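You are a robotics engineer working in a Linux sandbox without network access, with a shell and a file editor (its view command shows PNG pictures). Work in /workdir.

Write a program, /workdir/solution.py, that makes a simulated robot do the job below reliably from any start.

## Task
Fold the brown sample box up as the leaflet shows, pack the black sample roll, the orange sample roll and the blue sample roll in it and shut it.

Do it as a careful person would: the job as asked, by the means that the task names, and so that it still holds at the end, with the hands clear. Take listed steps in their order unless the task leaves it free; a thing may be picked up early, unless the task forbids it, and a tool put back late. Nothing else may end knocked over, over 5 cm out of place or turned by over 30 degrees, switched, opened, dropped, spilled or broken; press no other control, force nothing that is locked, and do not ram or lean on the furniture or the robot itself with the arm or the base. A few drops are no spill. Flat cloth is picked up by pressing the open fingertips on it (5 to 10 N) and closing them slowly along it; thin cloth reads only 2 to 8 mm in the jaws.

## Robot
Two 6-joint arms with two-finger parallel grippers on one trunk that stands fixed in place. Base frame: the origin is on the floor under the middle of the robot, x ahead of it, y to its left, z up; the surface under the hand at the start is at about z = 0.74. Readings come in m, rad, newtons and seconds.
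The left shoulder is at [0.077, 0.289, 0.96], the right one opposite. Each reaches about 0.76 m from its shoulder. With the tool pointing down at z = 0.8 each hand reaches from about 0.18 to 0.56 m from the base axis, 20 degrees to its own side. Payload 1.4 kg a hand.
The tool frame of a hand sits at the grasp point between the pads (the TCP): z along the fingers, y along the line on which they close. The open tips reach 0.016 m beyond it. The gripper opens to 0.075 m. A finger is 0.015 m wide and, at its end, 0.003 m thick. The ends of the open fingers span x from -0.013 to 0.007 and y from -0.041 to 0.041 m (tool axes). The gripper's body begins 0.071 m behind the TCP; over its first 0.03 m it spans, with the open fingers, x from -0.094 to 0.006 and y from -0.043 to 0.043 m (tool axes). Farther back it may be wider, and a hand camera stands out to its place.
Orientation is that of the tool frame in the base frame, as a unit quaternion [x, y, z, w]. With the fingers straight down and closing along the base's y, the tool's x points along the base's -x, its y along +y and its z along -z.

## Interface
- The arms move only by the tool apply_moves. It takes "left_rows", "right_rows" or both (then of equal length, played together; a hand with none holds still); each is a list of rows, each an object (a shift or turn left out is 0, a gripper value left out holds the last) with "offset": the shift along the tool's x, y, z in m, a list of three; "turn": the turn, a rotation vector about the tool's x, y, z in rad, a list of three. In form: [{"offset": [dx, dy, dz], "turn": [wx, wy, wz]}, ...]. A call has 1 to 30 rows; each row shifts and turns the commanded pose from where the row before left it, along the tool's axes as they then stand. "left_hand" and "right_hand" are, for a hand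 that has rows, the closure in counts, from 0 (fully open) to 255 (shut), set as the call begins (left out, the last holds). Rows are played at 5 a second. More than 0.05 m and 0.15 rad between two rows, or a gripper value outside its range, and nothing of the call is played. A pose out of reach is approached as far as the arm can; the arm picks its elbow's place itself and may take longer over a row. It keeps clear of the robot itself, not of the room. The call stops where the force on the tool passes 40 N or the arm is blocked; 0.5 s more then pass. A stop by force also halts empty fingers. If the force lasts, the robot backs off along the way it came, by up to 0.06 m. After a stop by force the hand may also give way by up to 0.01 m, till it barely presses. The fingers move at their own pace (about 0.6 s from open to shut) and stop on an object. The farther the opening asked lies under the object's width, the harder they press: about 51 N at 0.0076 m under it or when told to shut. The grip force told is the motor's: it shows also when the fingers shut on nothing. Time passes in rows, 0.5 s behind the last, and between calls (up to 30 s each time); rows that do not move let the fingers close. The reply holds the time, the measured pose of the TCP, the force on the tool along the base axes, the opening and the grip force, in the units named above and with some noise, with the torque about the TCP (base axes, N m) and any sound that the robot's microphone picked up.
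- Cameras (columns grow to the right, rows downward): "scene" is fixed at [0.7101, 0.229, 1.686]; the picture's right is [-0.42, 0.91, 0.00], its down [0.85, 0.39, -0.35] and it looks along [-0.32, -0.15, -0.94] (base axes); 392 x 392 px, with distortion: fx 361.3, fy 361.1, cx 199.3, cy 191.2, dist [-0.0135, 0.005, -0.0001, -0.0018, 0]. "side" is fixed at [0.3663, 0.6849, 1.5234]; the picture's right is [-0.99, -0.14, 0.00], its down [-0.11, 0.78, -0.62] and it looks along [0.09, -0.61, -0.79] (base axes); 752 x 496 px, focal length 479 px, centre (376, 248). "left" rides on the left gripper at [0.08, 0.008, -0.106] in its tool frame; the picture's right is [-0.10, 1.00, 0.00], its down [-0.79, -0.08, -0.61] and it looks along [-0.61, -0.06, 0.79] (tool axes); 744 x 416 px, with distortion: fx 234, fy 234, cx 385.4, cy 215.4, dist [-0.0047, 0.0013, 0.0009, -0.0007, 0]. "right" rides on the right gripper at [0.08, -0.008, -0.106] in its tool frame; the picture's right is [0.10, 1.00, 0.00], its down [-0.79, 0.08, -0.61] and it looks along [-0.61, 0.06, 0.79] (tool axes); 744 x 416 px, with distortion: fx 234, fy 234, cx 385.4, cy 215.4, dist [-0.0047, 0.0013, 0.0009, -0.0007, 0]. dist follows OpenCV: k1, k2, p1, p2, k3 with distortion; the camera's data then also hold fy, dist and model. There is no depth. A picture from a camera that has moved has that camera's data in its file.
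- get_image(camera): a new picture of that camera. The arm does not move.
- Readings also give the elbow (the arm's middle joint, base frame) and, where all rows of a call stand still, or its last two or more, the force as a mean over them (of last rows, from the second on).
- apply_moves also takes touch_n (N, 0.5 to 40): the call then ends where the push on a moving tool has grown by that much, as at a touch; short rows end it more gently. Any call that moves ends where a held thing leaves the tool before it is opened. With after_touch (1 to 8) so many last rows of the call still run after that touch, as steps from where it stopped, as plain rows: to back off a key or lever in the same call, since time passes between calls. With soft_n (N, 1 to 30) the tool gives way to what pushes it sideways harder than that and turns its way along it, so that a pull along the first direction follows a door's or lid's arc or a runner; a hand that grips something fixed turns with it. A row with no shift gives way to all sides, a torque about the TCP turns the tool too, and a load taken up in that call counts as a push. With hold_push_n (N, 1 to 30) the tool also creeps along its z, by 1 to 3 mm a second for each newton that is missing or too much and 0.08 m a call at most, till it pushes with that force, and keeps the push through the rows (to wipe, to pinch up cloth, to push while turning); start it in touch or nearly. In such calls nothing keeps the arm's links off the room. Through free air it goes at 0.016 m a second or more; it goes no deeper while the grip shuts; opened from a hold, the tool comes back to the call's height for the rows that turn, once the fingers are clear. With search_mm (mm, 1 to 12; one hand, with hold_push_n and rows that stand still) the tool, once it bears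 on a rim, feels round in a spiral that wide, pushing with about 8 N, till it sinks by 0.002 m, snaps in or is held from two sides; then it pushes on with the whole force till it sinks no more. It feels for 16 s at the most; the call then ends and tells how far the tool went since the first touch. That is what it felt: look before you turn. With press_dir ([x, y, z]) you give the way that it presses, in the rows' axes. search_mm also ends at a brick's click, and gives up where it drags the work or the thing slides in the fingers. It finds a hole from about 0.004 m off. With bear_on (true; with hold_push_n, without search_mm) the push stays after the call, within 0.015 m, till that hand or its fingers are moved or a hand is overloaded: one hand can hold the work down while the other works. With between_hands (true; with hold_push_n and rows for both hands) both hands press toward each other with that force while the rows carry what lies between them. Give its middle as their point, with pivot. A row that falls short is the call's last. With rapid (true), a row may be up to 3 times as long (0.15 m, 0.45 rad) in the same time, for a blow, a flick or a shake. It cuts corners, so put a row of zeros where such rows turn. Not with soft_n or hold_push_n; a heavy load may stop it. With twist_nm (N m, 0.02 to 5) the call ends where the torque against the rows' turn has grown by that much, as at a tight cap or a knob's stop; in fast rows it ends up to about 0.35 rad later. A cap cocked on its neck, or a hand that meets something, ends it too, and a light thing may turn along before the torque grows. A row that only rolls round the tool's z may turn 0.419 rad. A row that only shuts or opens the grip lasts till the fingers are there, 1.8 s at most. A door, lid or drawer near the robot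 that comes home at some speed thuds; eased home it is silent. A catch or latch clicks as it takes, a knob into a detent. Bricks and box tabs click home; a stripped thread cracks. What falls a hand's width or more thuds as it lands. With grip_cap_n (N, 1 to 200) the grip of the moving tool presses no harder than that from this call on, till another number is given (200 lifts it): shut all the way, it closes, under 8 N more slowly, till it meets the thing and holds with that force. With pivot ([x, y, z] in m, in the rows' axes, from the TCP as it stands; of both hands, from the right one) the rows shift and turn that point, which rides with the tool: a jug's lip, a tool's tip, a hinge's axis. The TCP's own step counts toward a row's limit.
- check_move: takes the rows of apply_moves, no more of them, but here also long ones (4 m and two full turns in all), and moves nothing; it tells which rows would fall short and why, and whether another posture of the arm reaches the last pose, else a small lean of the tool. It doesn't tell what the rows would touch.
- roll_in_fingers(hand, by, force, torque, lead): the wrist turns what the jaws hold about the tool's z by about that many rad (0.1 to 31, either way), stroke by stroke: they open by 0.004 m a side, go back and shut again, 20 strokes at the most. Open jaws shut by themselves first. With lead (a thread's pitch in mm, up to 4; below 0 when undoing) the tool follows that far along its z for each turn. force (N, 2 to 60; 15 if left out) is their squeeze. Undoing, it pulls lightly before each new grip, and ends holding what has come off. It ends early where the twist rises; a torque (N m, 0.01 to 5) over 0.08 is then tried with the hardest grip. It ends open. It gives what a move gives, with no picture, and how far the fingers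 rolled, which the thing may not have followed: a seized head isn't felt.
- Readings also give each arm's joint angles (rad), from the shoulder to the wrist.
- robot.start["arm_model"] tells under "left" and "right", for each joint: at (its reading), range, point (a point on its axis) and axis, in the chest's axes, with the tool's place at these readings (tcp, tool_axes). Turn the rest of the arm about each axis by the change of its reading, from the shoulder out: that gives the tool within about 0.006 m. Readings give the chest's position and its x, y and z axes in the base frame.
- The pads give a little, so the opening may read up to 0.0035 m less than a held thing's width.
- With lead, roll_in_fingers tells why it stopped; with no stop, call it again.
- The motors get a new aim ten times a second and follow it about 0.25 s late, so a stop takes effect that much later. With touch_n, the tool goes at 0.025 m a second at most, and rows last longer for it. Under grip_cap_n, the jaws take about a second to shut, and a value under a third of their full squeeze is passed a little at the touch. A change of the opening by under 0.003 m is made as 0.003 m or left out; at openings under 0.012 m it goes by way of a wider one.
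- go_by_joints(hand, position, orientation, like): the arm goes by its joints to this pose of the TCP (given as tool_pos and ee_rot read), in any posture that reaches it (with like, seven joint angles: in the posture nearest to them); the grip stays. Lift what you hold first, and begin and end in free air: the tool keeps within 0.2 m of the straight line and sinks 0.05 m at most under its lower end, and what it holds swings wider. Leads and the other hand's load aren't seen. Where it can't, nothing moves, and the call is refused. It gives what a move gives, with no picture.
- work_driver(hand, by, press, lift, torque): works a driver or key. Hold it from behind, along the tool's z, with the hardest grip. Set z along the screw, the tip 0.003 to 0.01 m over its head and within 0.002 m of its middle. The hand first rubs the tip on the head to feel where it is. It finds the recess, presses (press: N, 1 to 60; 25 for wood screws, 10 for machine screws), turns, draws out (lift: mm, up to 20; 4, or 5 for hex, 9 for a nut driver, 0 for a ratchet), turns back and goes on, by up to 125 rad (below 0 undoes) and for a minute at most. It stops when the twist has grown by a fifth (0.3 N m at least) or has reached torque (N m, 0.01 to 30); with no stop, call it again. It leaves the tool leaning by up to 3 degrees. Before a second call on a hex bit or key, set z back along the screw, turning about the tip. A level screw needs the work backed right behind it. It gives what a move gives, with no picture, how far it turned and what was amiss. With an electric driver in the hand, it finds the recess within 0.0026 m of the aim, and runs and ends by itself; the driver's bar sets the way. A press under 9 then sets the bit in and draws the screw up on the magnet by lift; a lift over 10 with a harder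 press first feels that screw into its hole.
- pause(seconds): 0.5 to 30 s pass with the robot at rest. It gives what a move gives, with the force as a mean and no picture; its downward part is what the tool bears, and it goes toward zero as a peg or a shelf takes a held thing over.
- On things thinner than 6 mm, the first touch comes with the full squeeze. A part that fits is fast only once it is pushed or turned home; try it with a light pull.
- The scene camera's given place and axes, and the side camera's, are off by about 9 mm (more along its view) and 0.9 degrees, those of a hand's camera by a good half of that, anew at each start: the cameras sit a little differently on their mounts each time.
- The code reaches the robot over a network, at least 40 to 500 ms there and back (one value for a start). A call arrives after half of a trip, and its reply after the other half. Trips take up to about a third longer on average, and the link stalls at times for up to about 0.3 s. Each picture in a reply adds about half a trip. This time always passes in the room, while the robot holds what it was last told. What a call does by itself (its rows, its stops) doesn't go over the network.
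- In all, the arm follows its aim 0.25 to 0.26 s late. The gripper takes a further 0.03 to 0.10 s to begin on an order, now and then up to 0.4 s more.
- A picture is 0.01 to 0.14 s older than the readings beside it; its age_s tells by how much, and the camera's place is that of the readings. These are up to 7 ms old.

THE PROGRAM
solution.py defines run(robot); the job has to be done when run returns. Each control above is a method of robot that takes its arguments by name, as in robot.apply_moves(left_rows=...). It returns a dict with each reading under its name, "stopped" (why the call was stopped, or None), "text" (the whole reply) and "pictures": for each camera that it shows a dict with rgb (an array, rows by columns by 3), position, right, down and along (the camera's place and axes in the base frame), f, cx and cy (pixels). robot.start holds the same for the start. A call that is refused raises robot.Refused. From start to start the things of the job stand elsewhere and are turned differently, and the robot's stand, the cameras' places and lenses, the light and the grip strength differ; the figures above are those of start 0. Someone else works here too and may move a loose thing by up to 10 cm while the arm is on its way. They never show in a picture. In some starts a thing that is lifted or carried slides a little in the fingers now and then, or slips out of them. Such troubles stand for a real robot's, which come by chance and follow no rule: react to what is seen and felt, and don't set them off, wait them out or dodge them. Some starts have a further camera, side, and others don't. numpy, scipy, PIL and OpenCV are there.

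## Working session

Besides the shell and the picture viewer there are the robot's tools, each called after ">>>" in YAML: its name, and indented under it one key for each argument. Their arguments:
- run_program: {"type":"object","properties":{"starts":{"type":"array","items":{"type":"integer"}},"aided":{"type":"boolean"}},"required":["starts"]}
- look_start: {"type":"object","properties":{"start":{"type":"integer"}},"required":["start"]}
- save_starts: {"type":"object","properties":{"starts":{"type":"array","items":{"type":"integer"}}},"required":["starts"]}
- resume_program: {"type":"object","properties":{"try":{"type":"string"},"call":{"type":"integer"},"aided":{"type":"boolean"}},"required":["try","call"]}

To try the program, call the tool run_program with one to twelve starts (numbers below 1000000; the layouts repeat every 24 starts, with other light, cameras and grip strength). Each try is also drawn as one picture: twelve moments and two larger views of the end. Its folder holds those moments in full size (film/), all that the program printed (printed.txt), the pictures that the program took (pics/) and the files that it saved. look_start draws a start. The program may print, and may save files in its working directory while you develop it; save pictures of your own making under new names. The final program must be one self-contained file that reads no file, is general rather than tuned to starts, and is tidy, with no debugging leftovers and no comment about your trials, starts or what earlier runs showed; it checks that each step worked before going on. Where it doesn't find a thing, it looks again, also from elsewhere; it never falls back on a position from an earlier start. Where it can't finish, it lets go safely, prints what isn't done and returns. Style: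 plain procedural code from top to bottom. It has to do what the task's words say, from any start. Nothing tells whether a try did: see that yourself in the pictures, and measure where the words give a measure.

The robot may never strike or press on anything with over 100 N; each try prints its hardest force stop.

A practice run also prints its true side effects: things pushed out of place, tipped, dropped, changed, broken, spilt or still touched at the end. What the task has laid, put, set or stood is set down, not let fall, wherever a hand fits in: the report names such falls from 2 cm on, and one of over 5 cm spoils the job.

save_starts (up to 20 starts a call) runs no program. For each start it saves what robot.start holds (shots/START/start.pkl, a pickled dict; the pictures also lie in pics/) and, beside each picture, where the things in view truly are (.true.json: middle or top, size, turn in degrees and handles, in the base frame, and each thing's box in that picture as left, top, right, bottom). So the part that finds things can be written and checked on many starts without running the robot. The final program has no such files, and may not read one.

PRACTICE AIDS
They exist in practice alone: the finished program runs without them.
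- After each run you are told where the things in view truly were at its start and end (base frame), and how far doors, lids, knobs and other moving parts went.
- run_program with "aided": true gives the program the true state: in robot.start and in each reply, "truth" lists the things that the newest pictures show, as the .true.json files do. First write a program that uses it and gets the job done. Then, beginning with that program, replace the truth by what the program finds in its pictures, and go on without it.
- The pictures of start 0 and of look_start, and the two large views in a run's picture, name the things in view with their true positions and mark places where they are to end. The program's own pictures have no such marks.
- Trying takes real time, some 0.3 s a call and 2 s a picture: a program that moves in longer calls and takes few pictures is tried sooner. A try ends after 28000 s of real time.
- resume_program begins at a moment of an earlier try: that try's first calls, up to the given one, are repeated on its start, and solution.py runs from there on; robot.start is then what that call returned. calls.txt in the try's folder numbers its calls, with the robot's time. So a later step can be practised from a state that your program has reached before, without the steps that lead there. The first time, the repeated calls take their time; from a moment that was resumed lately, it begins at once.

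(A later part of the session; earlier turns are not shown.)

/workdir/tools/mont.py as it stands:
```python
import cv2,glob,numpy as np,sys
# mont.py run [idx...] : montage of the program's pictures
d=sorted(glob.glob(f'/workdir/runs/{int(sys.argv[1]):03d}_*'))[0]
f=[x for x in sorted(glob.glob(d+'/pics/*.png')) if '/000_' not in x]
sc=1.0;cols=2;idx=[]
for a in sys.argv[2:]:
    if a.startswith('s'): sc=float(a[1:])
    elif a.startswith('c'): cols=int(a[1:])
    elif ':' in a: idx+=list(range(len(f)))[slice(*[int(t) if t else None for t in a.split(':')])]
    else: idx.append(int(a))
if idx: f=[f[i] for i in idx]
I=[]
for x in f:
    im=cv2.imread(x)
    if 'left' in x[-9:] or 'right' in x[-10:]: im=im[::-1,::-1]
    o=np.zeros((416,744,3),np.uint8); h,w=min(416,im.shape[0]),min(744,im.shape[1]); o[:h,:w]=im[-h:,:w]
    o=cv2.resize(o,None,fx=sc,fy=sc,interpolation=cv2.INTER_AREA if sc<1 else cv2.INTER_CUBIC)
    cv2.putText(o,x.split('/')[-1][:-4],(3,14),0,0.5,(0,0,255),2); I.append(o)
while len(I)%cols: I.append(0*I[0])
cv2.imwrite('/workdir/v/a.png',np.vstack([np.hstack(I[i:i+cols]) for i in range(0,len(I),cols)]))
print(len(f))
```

>>> resume_program:
  try: "055_start16"
  call: 381
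  aided: true

```text
start 16: the program ran to its end; ended at 1071 s after 135 calls; force stops 0; side effects: sample box front is still touched; sample box inner is still touched; picture: runs/056_start16/film.png
truly, at the start (base frame, m): brown sample box middle [0.401, 0.112, 0.741], turned 2.0 degrees; black sample roll middle [0.259, -0.205, 0.752], turned -180.0 degrees; brown sample box inside top [0.401, 0.114, 0.743], turned 2.0 degrees; orange sample roll middle [0.545, -0.114, 0.752], turned 149.0 degrees; blue sample roll middle [0.496, -0.197, 0.752], turned -14.0 degrees; brown sample box left side middle [0.301, 0.109, 0.741], turned to 0.0 degrees (shut 90.0, open 0.0); brown sample box left front ear middle [0.305, 0.003, 0.741], turned to 0.0 degrees (shut 90.0, open 0.0); brown sample box left back ear middle [0.298, 0.214, 0.741], turned to 0.0 degrees (shut 90.0, open 0.0); brown sample box front wall middle [0.405, 0.007, 0.741], turned to -0.0 degrees (shut 90.0, open 0.0); brown sample box inner wall middle [0.406, -0.038, 0.741], turned to 0.0 degrees (shut 90.0, open 0.0); brown sample box wall top middle [0.406, -0.016, 0.741], turned to 0.0 degrees (shut 90.0, open 0.0); brown sample box back wall middle [0.398, 0.218, 0.741], turned to -0.0 degrees (shut 90.0, open 0.0); brown sample box right side middle [0.502, 0.116, 0.741], turned to 0.0 degrees (shut 90.0, open 0.0); brown sample box right front ear middle [0.505, 0.009, 0.741], turned to 0.0 degrees (shut 90.0, open 0.0); brown sample box left lid wing middle [0.303, 0.318, 0.741], turned to 0.0 degrees (shut 90.0, open 0.0); brown sample box right back ear middle [0.498, 0.221, 0.741], turned to 0.0 degrees (shut 90.0, open 0.0)
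truly, at the end (base frame, m): brown sample box middle [0.474, 0.017, 0.742], turned 8.0 degrees; black sample roll middle [0.259, -0.205, 0.752], turned -180.0 degrees; brown sample box inside top [0.474, 0.019, 0.744], turned 8.0 degrees; orange sample roll middle [0.545, -0.114, 0.752], turned 149.0 degrees; blue sample roll middle [0.496, -0.197, 0.752], turned -14.0 degrees; brown sample box left front ear middle [0.427, -0.074, 0.761], turned to 89.5 degrees (shut 90.0, open 0.0); brown sample box wall top middle [0.485, -0.066, 0.78], turned to 78.3 degrees (shut 90.0, open 0.0); brown sample box inner wall middle [0.485, -0.063, 0.762], turned to 102.2 degrees (shut 90.0, open 0.0); brown sample box front wall middle [0.486, -0.069, 0.761], turned to 89.6 degrees (shut 90.0, open 0.0); brown sample box left side middle [0.393, 0.006, 0.761], turned to 88.0 degrees (shut 90.0, open 0.0); brown sample box right side middle [0.555, 0.028, 0.761], turned to 88.1 degrees (shut 90.0, open 0.0); brown sample box left back ear middle [0.401, 0.098, 0.762], turned to 71.8 degrees (shut 90.0, open 0.0); brown sample box back wall middle [0.46, 0.121, 0.748], turned to 16.0 degrees (shut 90.0, open 0.0); brown sample box right back ear middle [0.522, 0.111, 0.762], turned to 80.2 degrees (shut 90.0, open 0.0); brown sample box lid flap middle [0.44, 0.263, 0.865], turned to 71.1 degrees (shut 90.0, open 0.0); brown sample box left lid wing middle [0.358, 0.193, 0.804], turned to 0.4 degrees (shut 90.0, open 0.0)
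truly, parts that move: brown sample box left side turns from 90 (shut) to 0 (open) degrees: 0 at the start, 0 to 88.6 on the way, 88 at the end; brown sample box left front ear turns from 90 (shut) to 0 (open) degrees: 0 at the start, 0 to 90 on the way, 89.5 at the end; brown sample box left back ear turns from 90 (shut) to 0 (open) degrees: 0 at the start, 0 to 86.1 on the way, 71.8 at the end; brown sample box front wall turns from 90 (shut) to 0 (open) degrees: -0 at the start, -0 to 90.6 on the way, 89.6 at the end; brown sample box inner wall turns from 90 (shut) to 0 (open) degrees: 0 at the start, 0 to 111.6 on the way, 102.2 at the end; brown sample box wall top turns from 90 (shut) to 0 (open) degrees: 0 at the start, 0 to 86.4 on the way, 78.3 at the end; brown sample box back wall turns from 90 (shut) to 0 (open) degrees: -0 at the start, -0.2 to 61.2 on the way, 16 at the end; brown sample box right side turns from 90 (shut) to 0 (open) degrees: 0 at the start, 0 to 88.6 on the way, 88.1 at the end
 w29.9 F[0,0,-2]
453 MARK rw LBE74 RBE80 BW18 LID22 box 0.401 0.041 29
455 carry_for LBE74 RBE80 BW18 LID22 box 0.490 0.024 13 tilt2 tip[-31,-84,38] w8.7 F[-10,0,0]
wing 28 0.504
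465   taken LBE74 RBE80 BW19 LID22 box 0.484 0.020 13 tilt1 tip[-94,215,112] w0.0 F[-1,0,-1]
466    LBE75 RBE80 BW19 LID22 box 0.484 0.020 13 tilt1 tip[-94,215,120] w0.0 F[-2,1,-2]
467    LBE75 RBE80 BW19 LID22 box 0.484 0.020 13 tilt1 tip[-86,214,119] w0.0 F[-4,1,-1]
468    LBE75 RBE80 BW19 LID22 box 0.484 0.020 13 tilt1 tip[-80,214,117] w0.0 F[-5,1,-1]
469    LBE75 RBE80 BW19 LID22 box 0.484 0.020 13 tilt1 tip[-74,219,113] w0.0 F[0,0,-1]
473   held LBE75 RBE80 BW19 LID22 box 0.485 0.020 13 tilt1 tip[-73,219,112] w0.0 F[0,-1,0]
477 fold_in_air LBE75 RBE80 BW19 LID22 box 0.485 0.020 13 tilt1 tip[-90,230,160] w29.9 F[-2,-1,-1]
478 MARK lw LBE75 RBE80 BW19 LID22 box 0.485 0.020 13 tilt1
480 carry_for LBE75 RBE80 BW19 LID22 box 0.477 0.018 8 tilt1 tip[-32,-87,32] w8.7 F[9,2,-1]
flap 3 0.5810526315789474
490   taken LBE75 RBE80 BW19 LID23 FL13 box 0.475 0.017 8 tilt1 tip[0,251,132] w2.0 F[0,0,0]
491    LBE75 RBE80 BW19 LID24 FL48 box 0.473 0.018 9 tilt1 tip[-5,247,128] w2.0 F[-1,1,0]
492    LBE75 RBE80 BW19 LID20 FL74 box 0.473 0.018 9 tilt1 tip[-8,254,111] w2.0 F[-1,1,0]
493    LBE75 RBE80 BW19 LID18 FL98 box 0.473 0.018 8 tip[-10,261,94] w2.0 F[-2,2,0]
494    LBE75 RBE80 BW19 LID18 FL120 box 0.474 0.017 8 tip[-12,269,76] w2.0 F[-3,3,2]
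495   held LBE75 RBE80 BW19 LID18 FL120 box 0.474 0.017 8 tip[-12,269,76] w2.0 F[0,2,1]
499 fold_in_air LBE75 RBE80 BW19 LID22 FL70 box 0.474 0.017 8 tilt1 tip[-13,209,190] w29.9 F[-2,1,-2]
499 MARK flap LBE75 RBE80 BW19 LID22 FL70 box 0.474 0.017 8 tilt1
pinch 9 0.5018181818181818
505   near LBE72 RBE80 BW19 LID22 FL80 box 0.474 0.017 8 tip[-3,248,136] w26.1 F[-3,-1,-1]
506   raised LBE72 RBE80 BW16 LID21 FL71 box 0.474 0.017 8 tip[-10,128,207] w26.1 F[-5,3,-2]
507   down LBE72 RBE80 BW16 LID21 FL71 box 0.474 0.017 8 tip[-2,127,191] w26.1 F[3,-1,1]
508   down LBE72 RBE80 BW16 LID21 FL71 box 0.474 0.017 8 tip[1,125,185] w26.1 F[2,-2,3]
509   down LBE72 RBE80 BW16 LID21 FL71 box 0.474 0.017 8 tip[0,121,173] w26.1 F[-2,2,0]
510   down LBE72 RBE80 BW16 LID21 FL71 box 0.474 0.017 8 tip[0,121,173] w26.1 F[-1,1,0]
511   shut LBE72 RBE80 BW16 LID21 FL71 box 0.474 0.017 8 tip[-10,125,178] w0.0 F[-1,0,-1]
515 pinch_flap LBE72 RBE80 BW16 LID21 FL71 box 0.474 0.017 8 tip[-8,280,153] w26.1 F[-4,-3,0]
516 MARK pinched LBE72 RBE80 BW16 LID21 FL71 box 0.474 0.017 8
```

```bash
cd /workdir; head -48 runs/056_start16/printed.txt; python3 tools/mont.py 56 s0.5 c4
```

```text
tip 6 0.5399545752241338
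393   tip LBE71 RBE66 BW8 box 0.387 0.166 -6 tilt9 tip[72,55,24] w2.0 F[3,0,4]
394   tip LBE71 RBE67 BW13 LID6 box 0.387 0.170 -6 tilt19 tip[72,61,34] w2.0 F[2,-1,4]
395   tip LBE71 RBE67 BW14 LID15 box 0.388 0.177 -6 tilt28 tip[73,67,44] w2.0 F[2,0,7]
396   tip LBE71 RBE68 BW14 LID24 box 0.389 0.187 -6 tilt38 tip[73,75,53] w2.0 F[1,0,11]
397   tip LBE72 RBE69 BW15 LID34 box 0.391 0.200 -5 tilt49 tip[73,82,60] w2.0 F[-3,0,11]
398   tip LBE72 RBE70 BW16 LID43 box 0.393 0.216 -5 tilt59 tip[73,92,67] w2.0 F[-3,0,13]
399   tip LBE72 RBE71 BW17 LID53 box 0.397 0.233 -3 tilt70 tip[73,103,71] w2.0 F[-6,2,16]
402 carry_for LBE79 RBE80 BW27 LID17 box 0.384 0.160 -6 tilt2 tip[67,51,25] w2.0 F[-2,1,0]
405 let_go LBE78 RBE80 BW25 LID20 box 0.384 0.161 -6 tip[84,33,75] w40.0 F[-5,3,-2]
406 MARK tipped LBE78 RBE80 BW25 LID20 box 0.384 0.161 -6
front hold 2 0.5781818181818181
416 hold_front=[[-1.     0.     0.    -0.04 ]
 [ 0.     1.     0.    -0.083]
 [-0.     0.    -1.     0.034]
 [ 0.     0.     0.     1.   ]] LBE78 RBE80 BW25 LID20 box 0.384 0.163 -6 tip[-37,-84,16] w8.7 F[-1,4,11]
swing 2 0.5519999999999999
420    LBE74 RBE80 BW25 LID23 box 0.385 0.162 -6 tip[-4,264,142] w0.0 F[1,2,0]
421    LBE74 RBE80 BW25 LID23 box 0.385 0.162 -6 tip[-9,241,136] w0.0 F[2,2,0]
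422    LBE74 RBE80 BW25 LID23 box 0.385 0.162 -6 tip[-1,214,168] w0.0 F[3,4,0]
423    LBE74 RBE80 BW25 LID23 box 0.385 0.162 -6 tip[-3,180,187] w0.0 F[2,4,1]
424    LBE74 RBE80 BW25 LID23 box 0.385 0.162 -6 tip[-2,149,199] w0.0 F[3,4,0]
425    LBE74 RBE80 BW25 LID23 box 0.385 0.162 -6 tip[-1,115,207] w0.0 F[-1,-1,-1]
426    LBE74 RBE80 BW18 LID23 box 0.385 0.162 -6 tip[0,77,210] w0.0 F[2,2,1]
427    LBE74 RBE80 BW18 LID23 box 0.385 0.162 -6 tip[-2,44,202] w0.0 F[3,1,1]
430 raise_back_wall LBE75 RBE80 BW19 LID22 box 0.385 0.162 -6 tip[-12,183,234] w0.0 F[-3,-2,-3]
431 MARK bw LBE75 RBE80 BW19 LID22 box 0.385 0.162 -6
433 carry_for LBE75 RBE80 BW19 LID22 box 0.404 0.046 28 tilt1 tip[-32,-88,30] w8.7 F[0,0,-3]
wing 29 0.5005714285714286
443   taken LBE74 RBE80 BW20 LID22 box 0.401 0.041 29 tip[90,215,109] w0.0 F[0,0,1]
444    LBE74 RBE80 BW20 LID22 box 0.401 0.041 29 tip[71,194,134] w0.0 F[1,-1,-1]
445    LBE74 RBE80 BW20 LID22 box 0.401 0.041 29 tip[65,182,147] w0.0 F[-2,1,-2]
446    LBE74 RBE80 BW20 LID22 box 0.401 0.041 29 tip[57,183,147] w0.0 F[-1,2,-1]
447    LBE74 RBE80 BW20 LID22 box 0.401 0.041 29 tip[52,189,145] w0.0 F[2,-4,1]
448   held LBE74 RBE80 BW20 LID22 box 0.401 0.041 29 tip[52,190,144] w0.0 F[0,-1,0]
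452 fold_in_air LBE74 RBE80 BW18 LID22 box 0.401 0.041 29 tip[69,228,161] w29.9 F[0,0,-2]
453 MARK rw LBE74 RBE80 BW18 LID22 box 0.401 0.041 29
455 carry_for LBE74 RBE80 BW18 LID22 box 0.490 0.024 13 tilt2 tip[-31,-84,38] w8.7 F[-10,0,0]
wing 28 0.504
465   taken LBE74 RBE80 BW19 LID22 box 0.484 0.020 13 tilt1 tip[-94,215,112] w0.0 F[-1,0,-1]
466    LBE75 RBE80 BW19 LID22 box 0.484 0.020 13 tilt1 tip[-94,215,120] w0.0 F[-2,1,-2]
467    LBE75 RBE80 BW19 LID22 box 0.484 0.020 13 tilt1 tip[-86,214,119] w0.0 F[-4,1,-1]
468    LBE75 RBE80 BW19 LID22 box 0.484 0.020 13 tilt1 tip[-80,214,117] w0.0 F[-5,1,-1]
469    LBE75 RBE80 BW19 LID22 box 0.484 0.020 13 tilt1 tip[-74,219,113] w0.0 F[0,0,-1]
473   held LBE75 RBE80 BW19 LID22 box 0.485 0.020 13 tilt1 tip[-73,219,112] w0.0 F[0,-1,0]
477 fold_in_air LBE75 RBE80 BW19 LID22 box 0.485 0.020 13 tilt1 tip[-90,230,160] w29.9 F[-2,-1,-1]
478 MARK lw LBE75 RBE80 BW19 LID22 box 0.485 0.020 13 tilt1
480 carry_for LBE75 RBE80 BW19 LID22 box 0.477 0.018 8 tilt1 tip[-32,-87,32] w8.7 F[9,2,-1]
19
```

View /workdir/v/a.png

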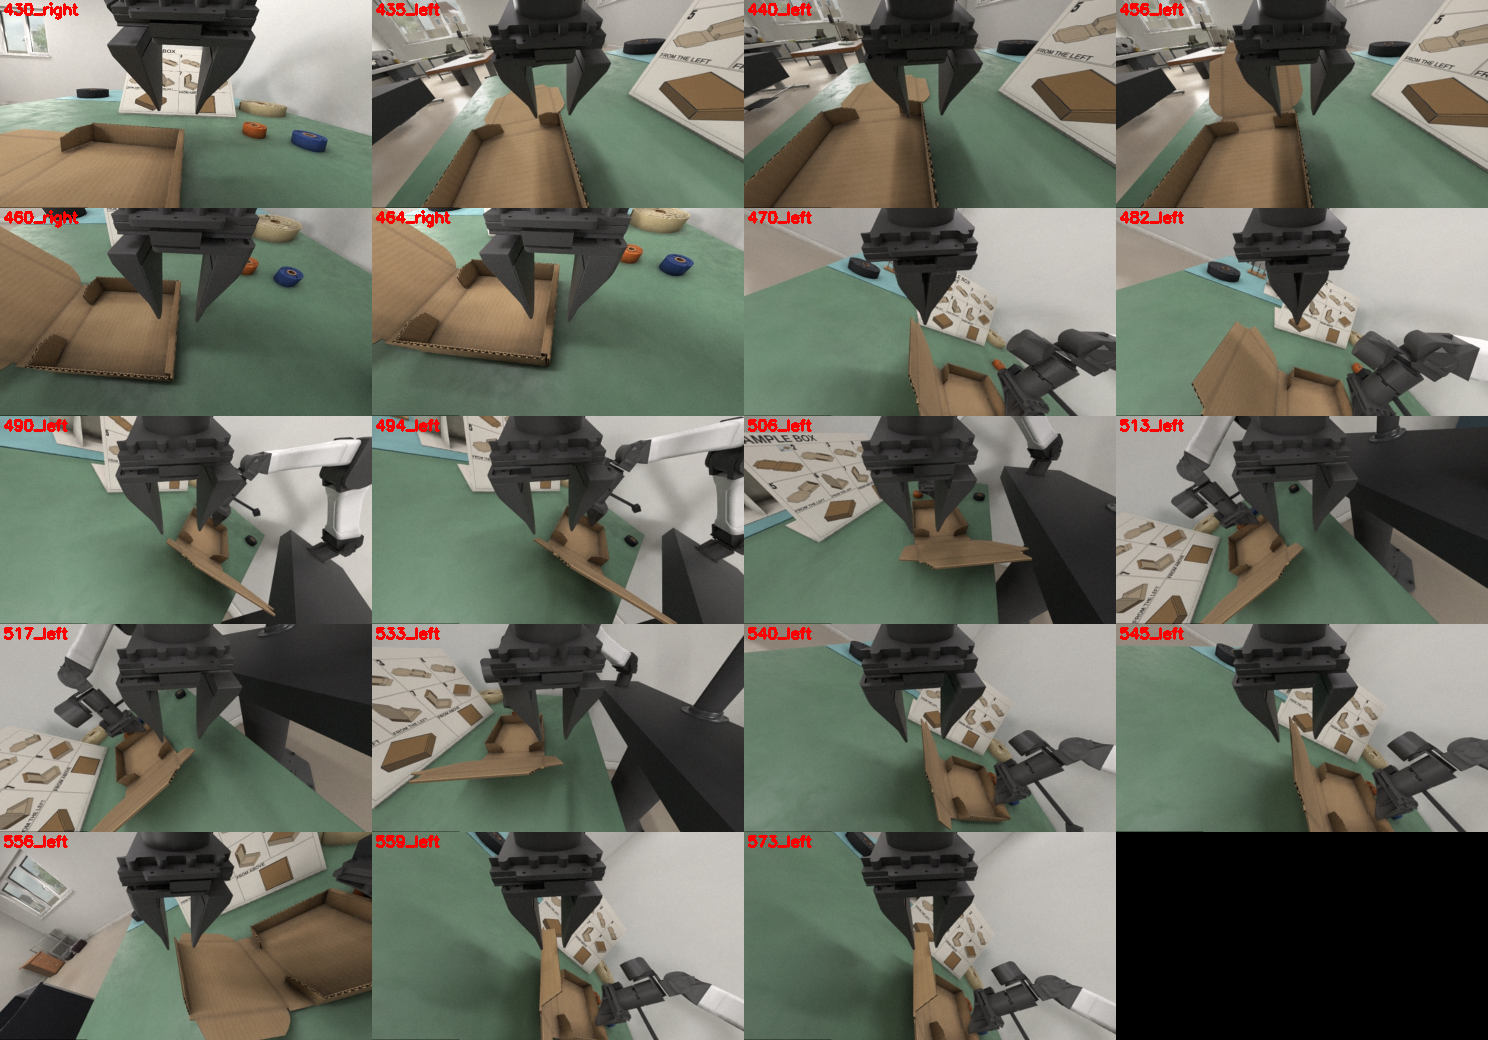

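```bash
cd /workdir; wc -l src/*.py exp/*.py tools/*.py
```

```text
   269 src/a_arm.py
    70 src/b_box.py
   278 src/e_fold.py
   225 src/f_front.py
   114 src/g_lid.py
    52 src/z_dev.py
    24 exp/e1.py
    23 exp/e2.py
    19 exp/e3.py
     9 exp/e4.py
    11 exp/e5.py
    20 exp/e6.py
     6 exp/e7.py
    11 exp/f1.py
     4 exp/f2.py
    16 exp/f3.py
    53 exp/fold.py
    20 exp/g1.py
    28 exp/hand.py
   132 exp/lib.py
   139 exp/see.py
     6 exp/side.py
    71 exp/turn.py
    51 exp/two.py
    34 tools/L.py
    19 tools/N.py
    11 tools/cam.py
    35 tools/dry.py
    22 tools/geom.py
    49 tools/kin.py
    18 tools/kin0.py
     6 tools/lg.py
    10 tools/map.py
    21 tools/mont.py
    31 tools/probe.py
    13 tools/r2.py
    29 tools/reachC.py
    24 tools/rect.py
    12 tools/summ.py
    11 tools/top.py
    15 tools/true.py
  2011 total
```

```bash
cd /workdir; cat src/a_arm.py src/b_box.py
```

```text
"""Fold a mailer box from its flat blank, pack three rolls in it and shut it."""
from types import SimpleNamespace

import cv2
import numpy as np
from scipy import ndimage
from scipy.spatial.transform import Rotation

TABLE = 0.74
X, Y, Z = np.eye(3)
TIP = np.array([0, 0, 0.016])
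SIGN = {'left': 1, 'right': -1}
OTHER = {'left': 'right', 'right': 'left'}

now = SimpleNamespace()


class Stuck(Exception):
    """A step of the job cannot be done."""


# ------------------------------------------------------------------ poses, as 4 x 4 matrices

def sin(degrees):
    return np.sin(np.radians(degrees))


def cos(degrees):
    return np.cos(np.radians(degrees))


def heading(degrees):
    return np.array([cos(degrees), sin(degrees), 0])


def pose_of(position, axes=np.eye(3)):
    pose = np.eye(4)
    pose[:3, :3], pose[:3, 3] = axes, position
    return pose


def shift(x, y=None, z=None):
    return pose_of(x if y is None else (x, y, z))


def spin(axis, degrees, about=(0, 0, 0)):
    axes = Rotation.from_rotvec(np.radians(degrees) * np.asarray(axis)).as_matrix()
    return pose_of(about - axes @ about, axes)


def inverse(pose):
    return np.linalg.inv(pose)


def carried(pose, points):
    """Points given in a pose's frame, in the outer frame. The pose may be an array of poses."""
    points = np.asarray(points, float)
    place = pose[..., :3, 3] if points.ndim == 1 else pose[..., None, :3, 3]
    return points @ np.swapaxes(pose[..., :3, :3], -1, -2) + place


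def turn_between(a, b):
    return Rotation.from_matrix(b[:3, :3] @ a[:3, :3].T).as_rotvec()


def blend(a, b, part):
    axes = Rotation.from_rotvec(turn_between(a, b) * part).as_matrix() @ a[:3, :3]
    return pose_of(a[:3, 3] + (b[:3, 3] - a[:3, 3]) * part, axes)


def lying(x, y, yaw):
    return shift(x, y, TABLE) @ spin(Z, yaw)


def yaw_of(pose):
    return np.degrees(np.arctan2(pose[1, 0], pose[0, 0]))


def downward(yaw, pitch=0, roll=0):
    """Fingers down, camera looking along yaw. Pitch leads the tips away from the camera, roll to the tool's +y."""
    return spin(Z, yaw) @ spin(X, roll) @ spin(Y, 180 - pitch)


def tip_at(point, turn, tip=TIP):
    return shift(point) @ turn @ shift(-np.asarray(tip))


# ------------------------------------------------------------------ the arms' reach

JOINT_LOW = np.array([-2.583, -1.536, 0.035, -1.536, 0.035, -2.059])
JOINT_HIGH = np.array([3.019, 2.059, 3.054, 1.536, 3.107, 2.059])
JOINT_STIFFNESS = np.array([80, 80, 80, 10, 10, 10])
UPPER_ARM, FOREARM, FOREARM_BEND, WRIST_LINK = 0.264, np.hypot(0.245, 0.06), np.arctan2(0.06, 0.245), 0.074
WRIST = np.array([-0.044, 0, -0.1663])
HULL = np.array([(x, y, z) for x in (-0.094, 0.006) for y in (-0.043, 0.043) for z in (-0.071, -0.101)]
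                + [(0.095, y, -0.094) for y in (-0.02, 0.02)] + [(-0.052, y, -0.032) for y in (-0.013, 0.013)])
HAND_BALLS = np.array([(0, 0, 0), (-0.02, 0, -0.04), (-0.07, 0, -0.085), (-0.02, 0, -0.085), (0.08, 0, -0.106),
                       (-0.044, 0, -0.13), WRIST])
BALL_SIZES = np.array([0.02, 0.04, 0.05, 0.05, 0.03, 0.05, 0.06, 0.055, 0.05, 0.06])


def arm_base(hand):
    return np.array([0.06, 0.3 * SIGN[hand], 0.96])


def posture(hand, pose):
    """Joint angles for tool poses, the length of arm to spare, and the middles of balls that cover the arm."""
    wrist = carried(pose, WRIST) - arm_base(hand)
    swing = np.arctan2(wrist[..., 1], wrist[..., 0])
    out = np.stack([np.cos(swing), np.sin(swing), 0 * swing], -1)
    axes = pose[..., :3, :3] * [-1, 1, -1]
    along = np.einsum('...i,...ij->...j', out, axes)
    across = np.einsum('...i,...ij->...j', np.cross(Z, out), axes)
    lean = np.arctan2(along[..., 2], axes[..., 2, 2])
    far = np.hypot(wrist[..., 0], wrist[..., 1]) - 0.02 + WRIST_LINK * np.sin(lean)
    high = wrist[..., 2] + WRIST_LINK * np.cos(lean)
    span = np.hypot(far, high)
    corner = (UPPER_ARM ** 2 + span ** 2 - FOREARM ** 2) / (2 * UPPER_ARM * span)
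    shoulder = np.arctan2(far, high) - np.arccos(np.clip(corner, -1, 1))
    elbow_far, elbow_high = UPPER_ARM * np.sin(shoulder), UPPER_ARM * np.cos(shoulder)
    slope = np.arctan2(elbow_high - high, far - elbow_far) + FOREARM_BEND
    sign = SIGN[hand]
    angles = np.stack([-sign * swing, shoulder, slope - shoulder + np.pi / 2, lean - slope + np.pi / 2,
                       np.pi / 2 - sign * np.arcsin(np.clip(across[..., 2], -1, 1)),
                       sign * np.arctan2(across[..., 0], across[..., 1])], -1)
    elbow = arm_base(hand) + out * (elbow_far[..., None] + 0.02) + Z * elbow_high[..., None]
    knuckle = arm_base(hand) + out * (far[..., None] + 0.02) + Z * high[..., None]
    balls = np.concatenate([carried(pose, HAND_BALLS), np.stack([knuckle, (knuckle + elbow) / 2, elbow], -2)], -2)
    return angles, UPPER_ARM + FOREARM - span, balls


def tool_pose(hand, angles):
    swing, shoulder, elbow, lean, side, roll = np.degrees(angles)
    sign = SIGN[hand]
    return (shift(arm_base(hand)) @ spin(Z, -sign * swing) @ shift(0.02, 0, 0) @ spin(Y, shoulder)
            @ shift(0, 0, UPPER_ARM) @ spin(Y, elbow - 90) @ shift(0.245, 0, 0.06) @ spin(Y, lean - 90)
            @ shift(0, 0, -WRIST_LINK) @ spin(X, sign * (side - 90)) @ spin(Z, sign * roll) @ spin(Y, 180)
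            @ shift(-WRIST))


def ease(hand, pose, balls_near=None, floor=TABLE + 0.003):
    """How easily the arm stands at these poses: 1 with room all round, under 0 not at all."""
    angles, spare, balls = posture(hand, pose)
    hull = carried(pose, HULL)
    wrist = carried(pose, WRIST)
    chest = np.minimum(np.maximum(hull[..., 0] - 0.195, hull[..., 2] - 0.95).min(-1),
                       np.maximum(wrist[..., 0] - 0.215, wrist[..., 2] - 0.975))
    margins = [(np.minimum(angles - JOINT_LOW, JOINT_HIGH - angles).min(-1) - 0.05) / 0.3, (spare - 0.004) / 0.04,
               chest / 0.04, (hull[..., 2].min(-1) - floor) / 0.02, (balls[..., 6, 2] - 0.07 - floor) / 0.02]
    if balls_near is not None:
        margins.append(gap_between(balls, balls_near) / 0.03)
    return np.minimum(np.min(margins, 0), 1)


def gap_between(balls, others):
    """Least gap between an arm's balls and others, which are rows of x, y, z and size."""
    apart = np.linalg.norm(balls[..., None, :] - others[:, :3], axis=-1)
    return (apart - BALL_SIZES[:, None] - others[:, 3]).min((-1, -2))


def arm_balls(hand, poses):
    balls = posture(hand, poses)[2].reshape(-1, len(BALL_SIZES), 3)
    return np.vstack([np.c_[each, BALL_SIZES] for each in balls])


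def give(hand, pose, point=TIP):
    """Each joint's turn for each newton with which a point of the tool pushes."""
    angles = posture(hand, pose)[0]
    here = carried(tool_pose(hand, angles), point)
    levers = np.array([carried(tool_pose(hand, angles + nudge), point) - here for nudge in np.eye(6) * 1e-6]) / 1e-6
    return levers / JOINT_STIFFNESS[:, None]


def loaded(hand, pose, force, point=TIP):
    """The command under which the soft arm, standing at pose, pushes with this force."""
    return tool_pose(hand, posture(hand, pose)[0] + give(hand, pose, point) @ force)


# ------------------------------------------------------------------ moving

def reading(hand):
    axes = Rotation.from_quat(now.reply[hand + '_ee_rot']).as_matrix()
    return pose_of(now.reply[hand + '_tool_pos'], axes)


def opening(hand):
    return now.reply[hand + '_opening']


def rows_to(start, goal, step, turn_step):
    turn = start[:3, :3].T @ turn_between(start, goal)
    way = goal[:3, 3] - start[:3, 3]
    count = int(np.ceil(max(np.linalg.norm(way) / step, np.linalg.norm(turn) / turn_step, 1e-6)))
    return [{'offset': (way @ blend(start, goal, i / count)[:3, :3] / count).tolist(),
             'turn': (turn / count).tolist()} for i in range(count)]


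def move(hand, *poses, step=0.03, turn_step=0.14, width=None, **options):
    """Lead the command through these poses, with the jaws set to width. False if the arm was held up."""
    rows = []
    for pose in poses:
        angles, spare, _ = posture(hand, pose)
        if np.minimum(angles - JOINT_LOW, JOINT_HIGH - angles).min() < 0.02 or spare < 0.001:
            break
        rows += rows_to(now.command[hand], pose, step, turn_step)
        now.command[hand] = pose
    if width is not None:
        options[hand + '_hand'] = int(np.clip(round(255 * (1 - width / 0.075)), 0, 255))
    for first in range(0, len(rows), 30):
        now.reply = now.robot.apply_moves(**{hand + '_rows': rows[first:first + 30]}, **options)
        if now.reply['stopped'] or 'out of reach' in now.reply['text']:
            now.command.update({each: reading(each) for each in (SIGN if now.reply['stopped'] else [hand])})
            return False
    return now.command[hand] is poses[-1]


def set_jaws(hand, width, squeeze=200, rows=2):
    move(hand, *[now.command[hand]] * rows, width=width, grip_cap_n=squeeze)


def wait(seconds):
    now.reply = now.robot.pause(seconds=seconds)


def trailed(hand, pose, most=12):
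    """The command that should bring the tool to pose if it goes on trailing as now, under a load of most newtons."""
    lag = posture(hand, now.command[hand])[0] - posture(hand, reading(hand))[0]
    force = np.linalg.lstsq(give(hand, pose) * JOINT_STIFFNESS[:, None], lag * JOINT_STIFFNESS, rcond=None)[0]
    return tool_pose(hand, posture(hand, pose)[0] + lag * most / max(np.linalg.norm(force), most))


def settle(hand, pose):
    move(hand, pose)
    for _ in range(2):
        read = reading(hand)
        if np.linalg.norm(pose[:3, 3] - read[:3, 3]) > 0.0012 or np.linalg.norm(turn_between(read, pose)) > 0.015:
            move(hand, trailed(hand, pose))


def travel(hand, goal, height=0.83):
    """Through free air: up, over by the joints, by the way that leaves most room, and down."""
    start = now.command[hand]
    others = arm_balls(OTHER[hand], reading(OTHER[hand]))

    def raised(pose, to):
        poses = np.array([shift(Z * rise) @ pose for rise in np.linspace(0, max(to - pose[2, 3], 0), 8)])
        return poses[max(np.cumprod(ease(hand, poses) > min(0.1, ease(hand, pose) - 0.01)).sum() - 1, 0)]

    def by_joints(a, b):
        a, b = posture(hand, a)[0], posture(hand, b)[0]
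        return [tool_pose(hand, each) for each in np.linspace(a, b, int(np.abs(b - a).max() / 0.12) + 2)]

    def worth(way):
        way = np.array(way)
        return min(ease(hand, way, others).min(), 0.4, (carried(way, TIP)[:, 2].min() - height + 0.06) / 0.05)

    ways = []
    for rise in (0, 0.05):
        first, last = raised(start, height + rise), raised(goal, height + rise)
        ways.append(by_joints(first, last))
        for aside in (0.15, 0.3):
            hub = posture(hand, shift(0.34, aside * SIGN[hand], max(0.92, height + rise)) @ downward(0))[0]
            hub[5] = (posture(hand, first)[0][5] + posture(hand, last)[0][5]) / 2
            ways.append(by_joints(first, tool_pose(hand, hub)) + by_joints(tool_pose(hand, hub), last))
    return move(hand, *max(ways, key=lambda way: worth(way) - 0.003 * len(way)), goal, step=0.045)


def park(hand):
    travel(hand, shift(0.28, 0.38 * SIGN[hand], 0.95) @ downward(0), 0.88)


# ------------------------------------------------------------------ the blank
# Its frame lies under the middle of the floor, u (x) to the right side wall and v (y) to the lid.

CARD = 0.003


def mirrored(outline):
    return [(-u, v) for u, v in outline[::-1]]


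def both_halves(outline):
    return outline + mirrored(outline)


SIDE = [(.0815, -.0832), (.1198, -.0832), (.1198, .0832), (.0815, .0832)]
FRONT_EAR = [(.085, -.0832), (.085, -.1325), (.1085, -.1325), (.118, -.114), (.118, -.0832)]
BACK_EAR = [(.118, .0832), (.118, .109), (.1085, .1285), (.085, .1285), (.085, .0832)]
WING = [(.077, .1295), (.085, .132), (.093, .138), (.1015, .1505), (.107, .164), (.107, .2697), (.077, .280)]
TAB = [(.029, -.169), (.029, -.172), (.061, -.172), (.061, -.169)]

# panel: the panel it hangs on, a point of its crease, the axis it folds up about, its convex pieces
PANELS = {
    'floor': (None, None, None, [both_halves([(.0815, -.0866), (.0815, .0866)])]),
    'right side': ('floor', (.0815, 0), -Y, [SIDE]),
    'left side': ('floor', (-.0815, 0), Y, [mirrored(SIDE)]),
    'right front ear': ('right side', (.1, -.0832), -X, [FRONT_EAR]),
    'left front ear': ('left side', (-.1, -.0832), -X, [mirrored(FRONT_EAR)]),
    'right back ear': ('right side', (.1, .0832), X, [BACK_EAR]),
    'left back ear': ('left side', (-.1, .0832), X, [mirrored(BACK_EAR)]),
    'front wall': ('floor', (0, -.0866), -X, [both_halves([(.083, -.1247), (.083, -.0866)])]),
    'wall top': ('front wall', (0, -.1247), -X, [both_halves([(.080, -.1315), (.080, -.1247)])]),
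    'inner wall': ('wall top', (0, -.1315), -X, [both_halves([(.076, -.169), (.079, -.1315)]), TAB, mirrored(TAB)]),
    'back wall': ('floor', (0, .0866), X, [both_halves([(.0815, .0866), (.0815, .1244)])]),
    'lid': ('back wall', (0, .1244), X, [both_halves([(.077, .1244), (.077, .2875)])]),
    'lid flap': ('lid', (0, .2875), X, [both_halves([(.072, .2875), (.061, .3175)])]),
    'right lid wing': ('lid', (.077, .2), -Y, [WING]),
    'left lid wing': ('lid', (-.077, .2), Y, [mirrored(WING)]),
}


def frame(panel, folds):
    """Where the folds (degrees by panel) take a panel from its place in the flat blank."""
    parent, crease, axis, _ = PANELS[panel]
    if parent is None:
        return np.eye(4)
    return frame(parent, folds) @ spin(axis, folds.get(panel, 0), np.array([*crease, CARD / 2]))


def rim_of(panel):
    """Points along both edges of a panel's rim, and the rim's direction at each."""
    points, ways = [], []
    for outline in PANELS[panel][3]:
        for a, b in zip(np.array(outline), np.roll(outline, -1, 0)):
            length = np.linalg.norm(b - a)
            count = int(length / 0.005)
            for i in range(count):
                for z in (0, CARD):
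                    points.append([*(a + (b - a) * (i + 0.5) / count), z])
                    ways.append([*((b - a) / length), 0])
    return np.array(points), np.array(ways)


RIMS = {panel: rim_of(panel) for panel in PANELS}


def corners(folds, panels=PANELS):
    return np.vstack([carried(frame(panel, folds), [(u, v, z) for outline in PANELS[panel][3] for u, v in outline
                                                    for z in (0, CARD)]) for panel in panels])
```

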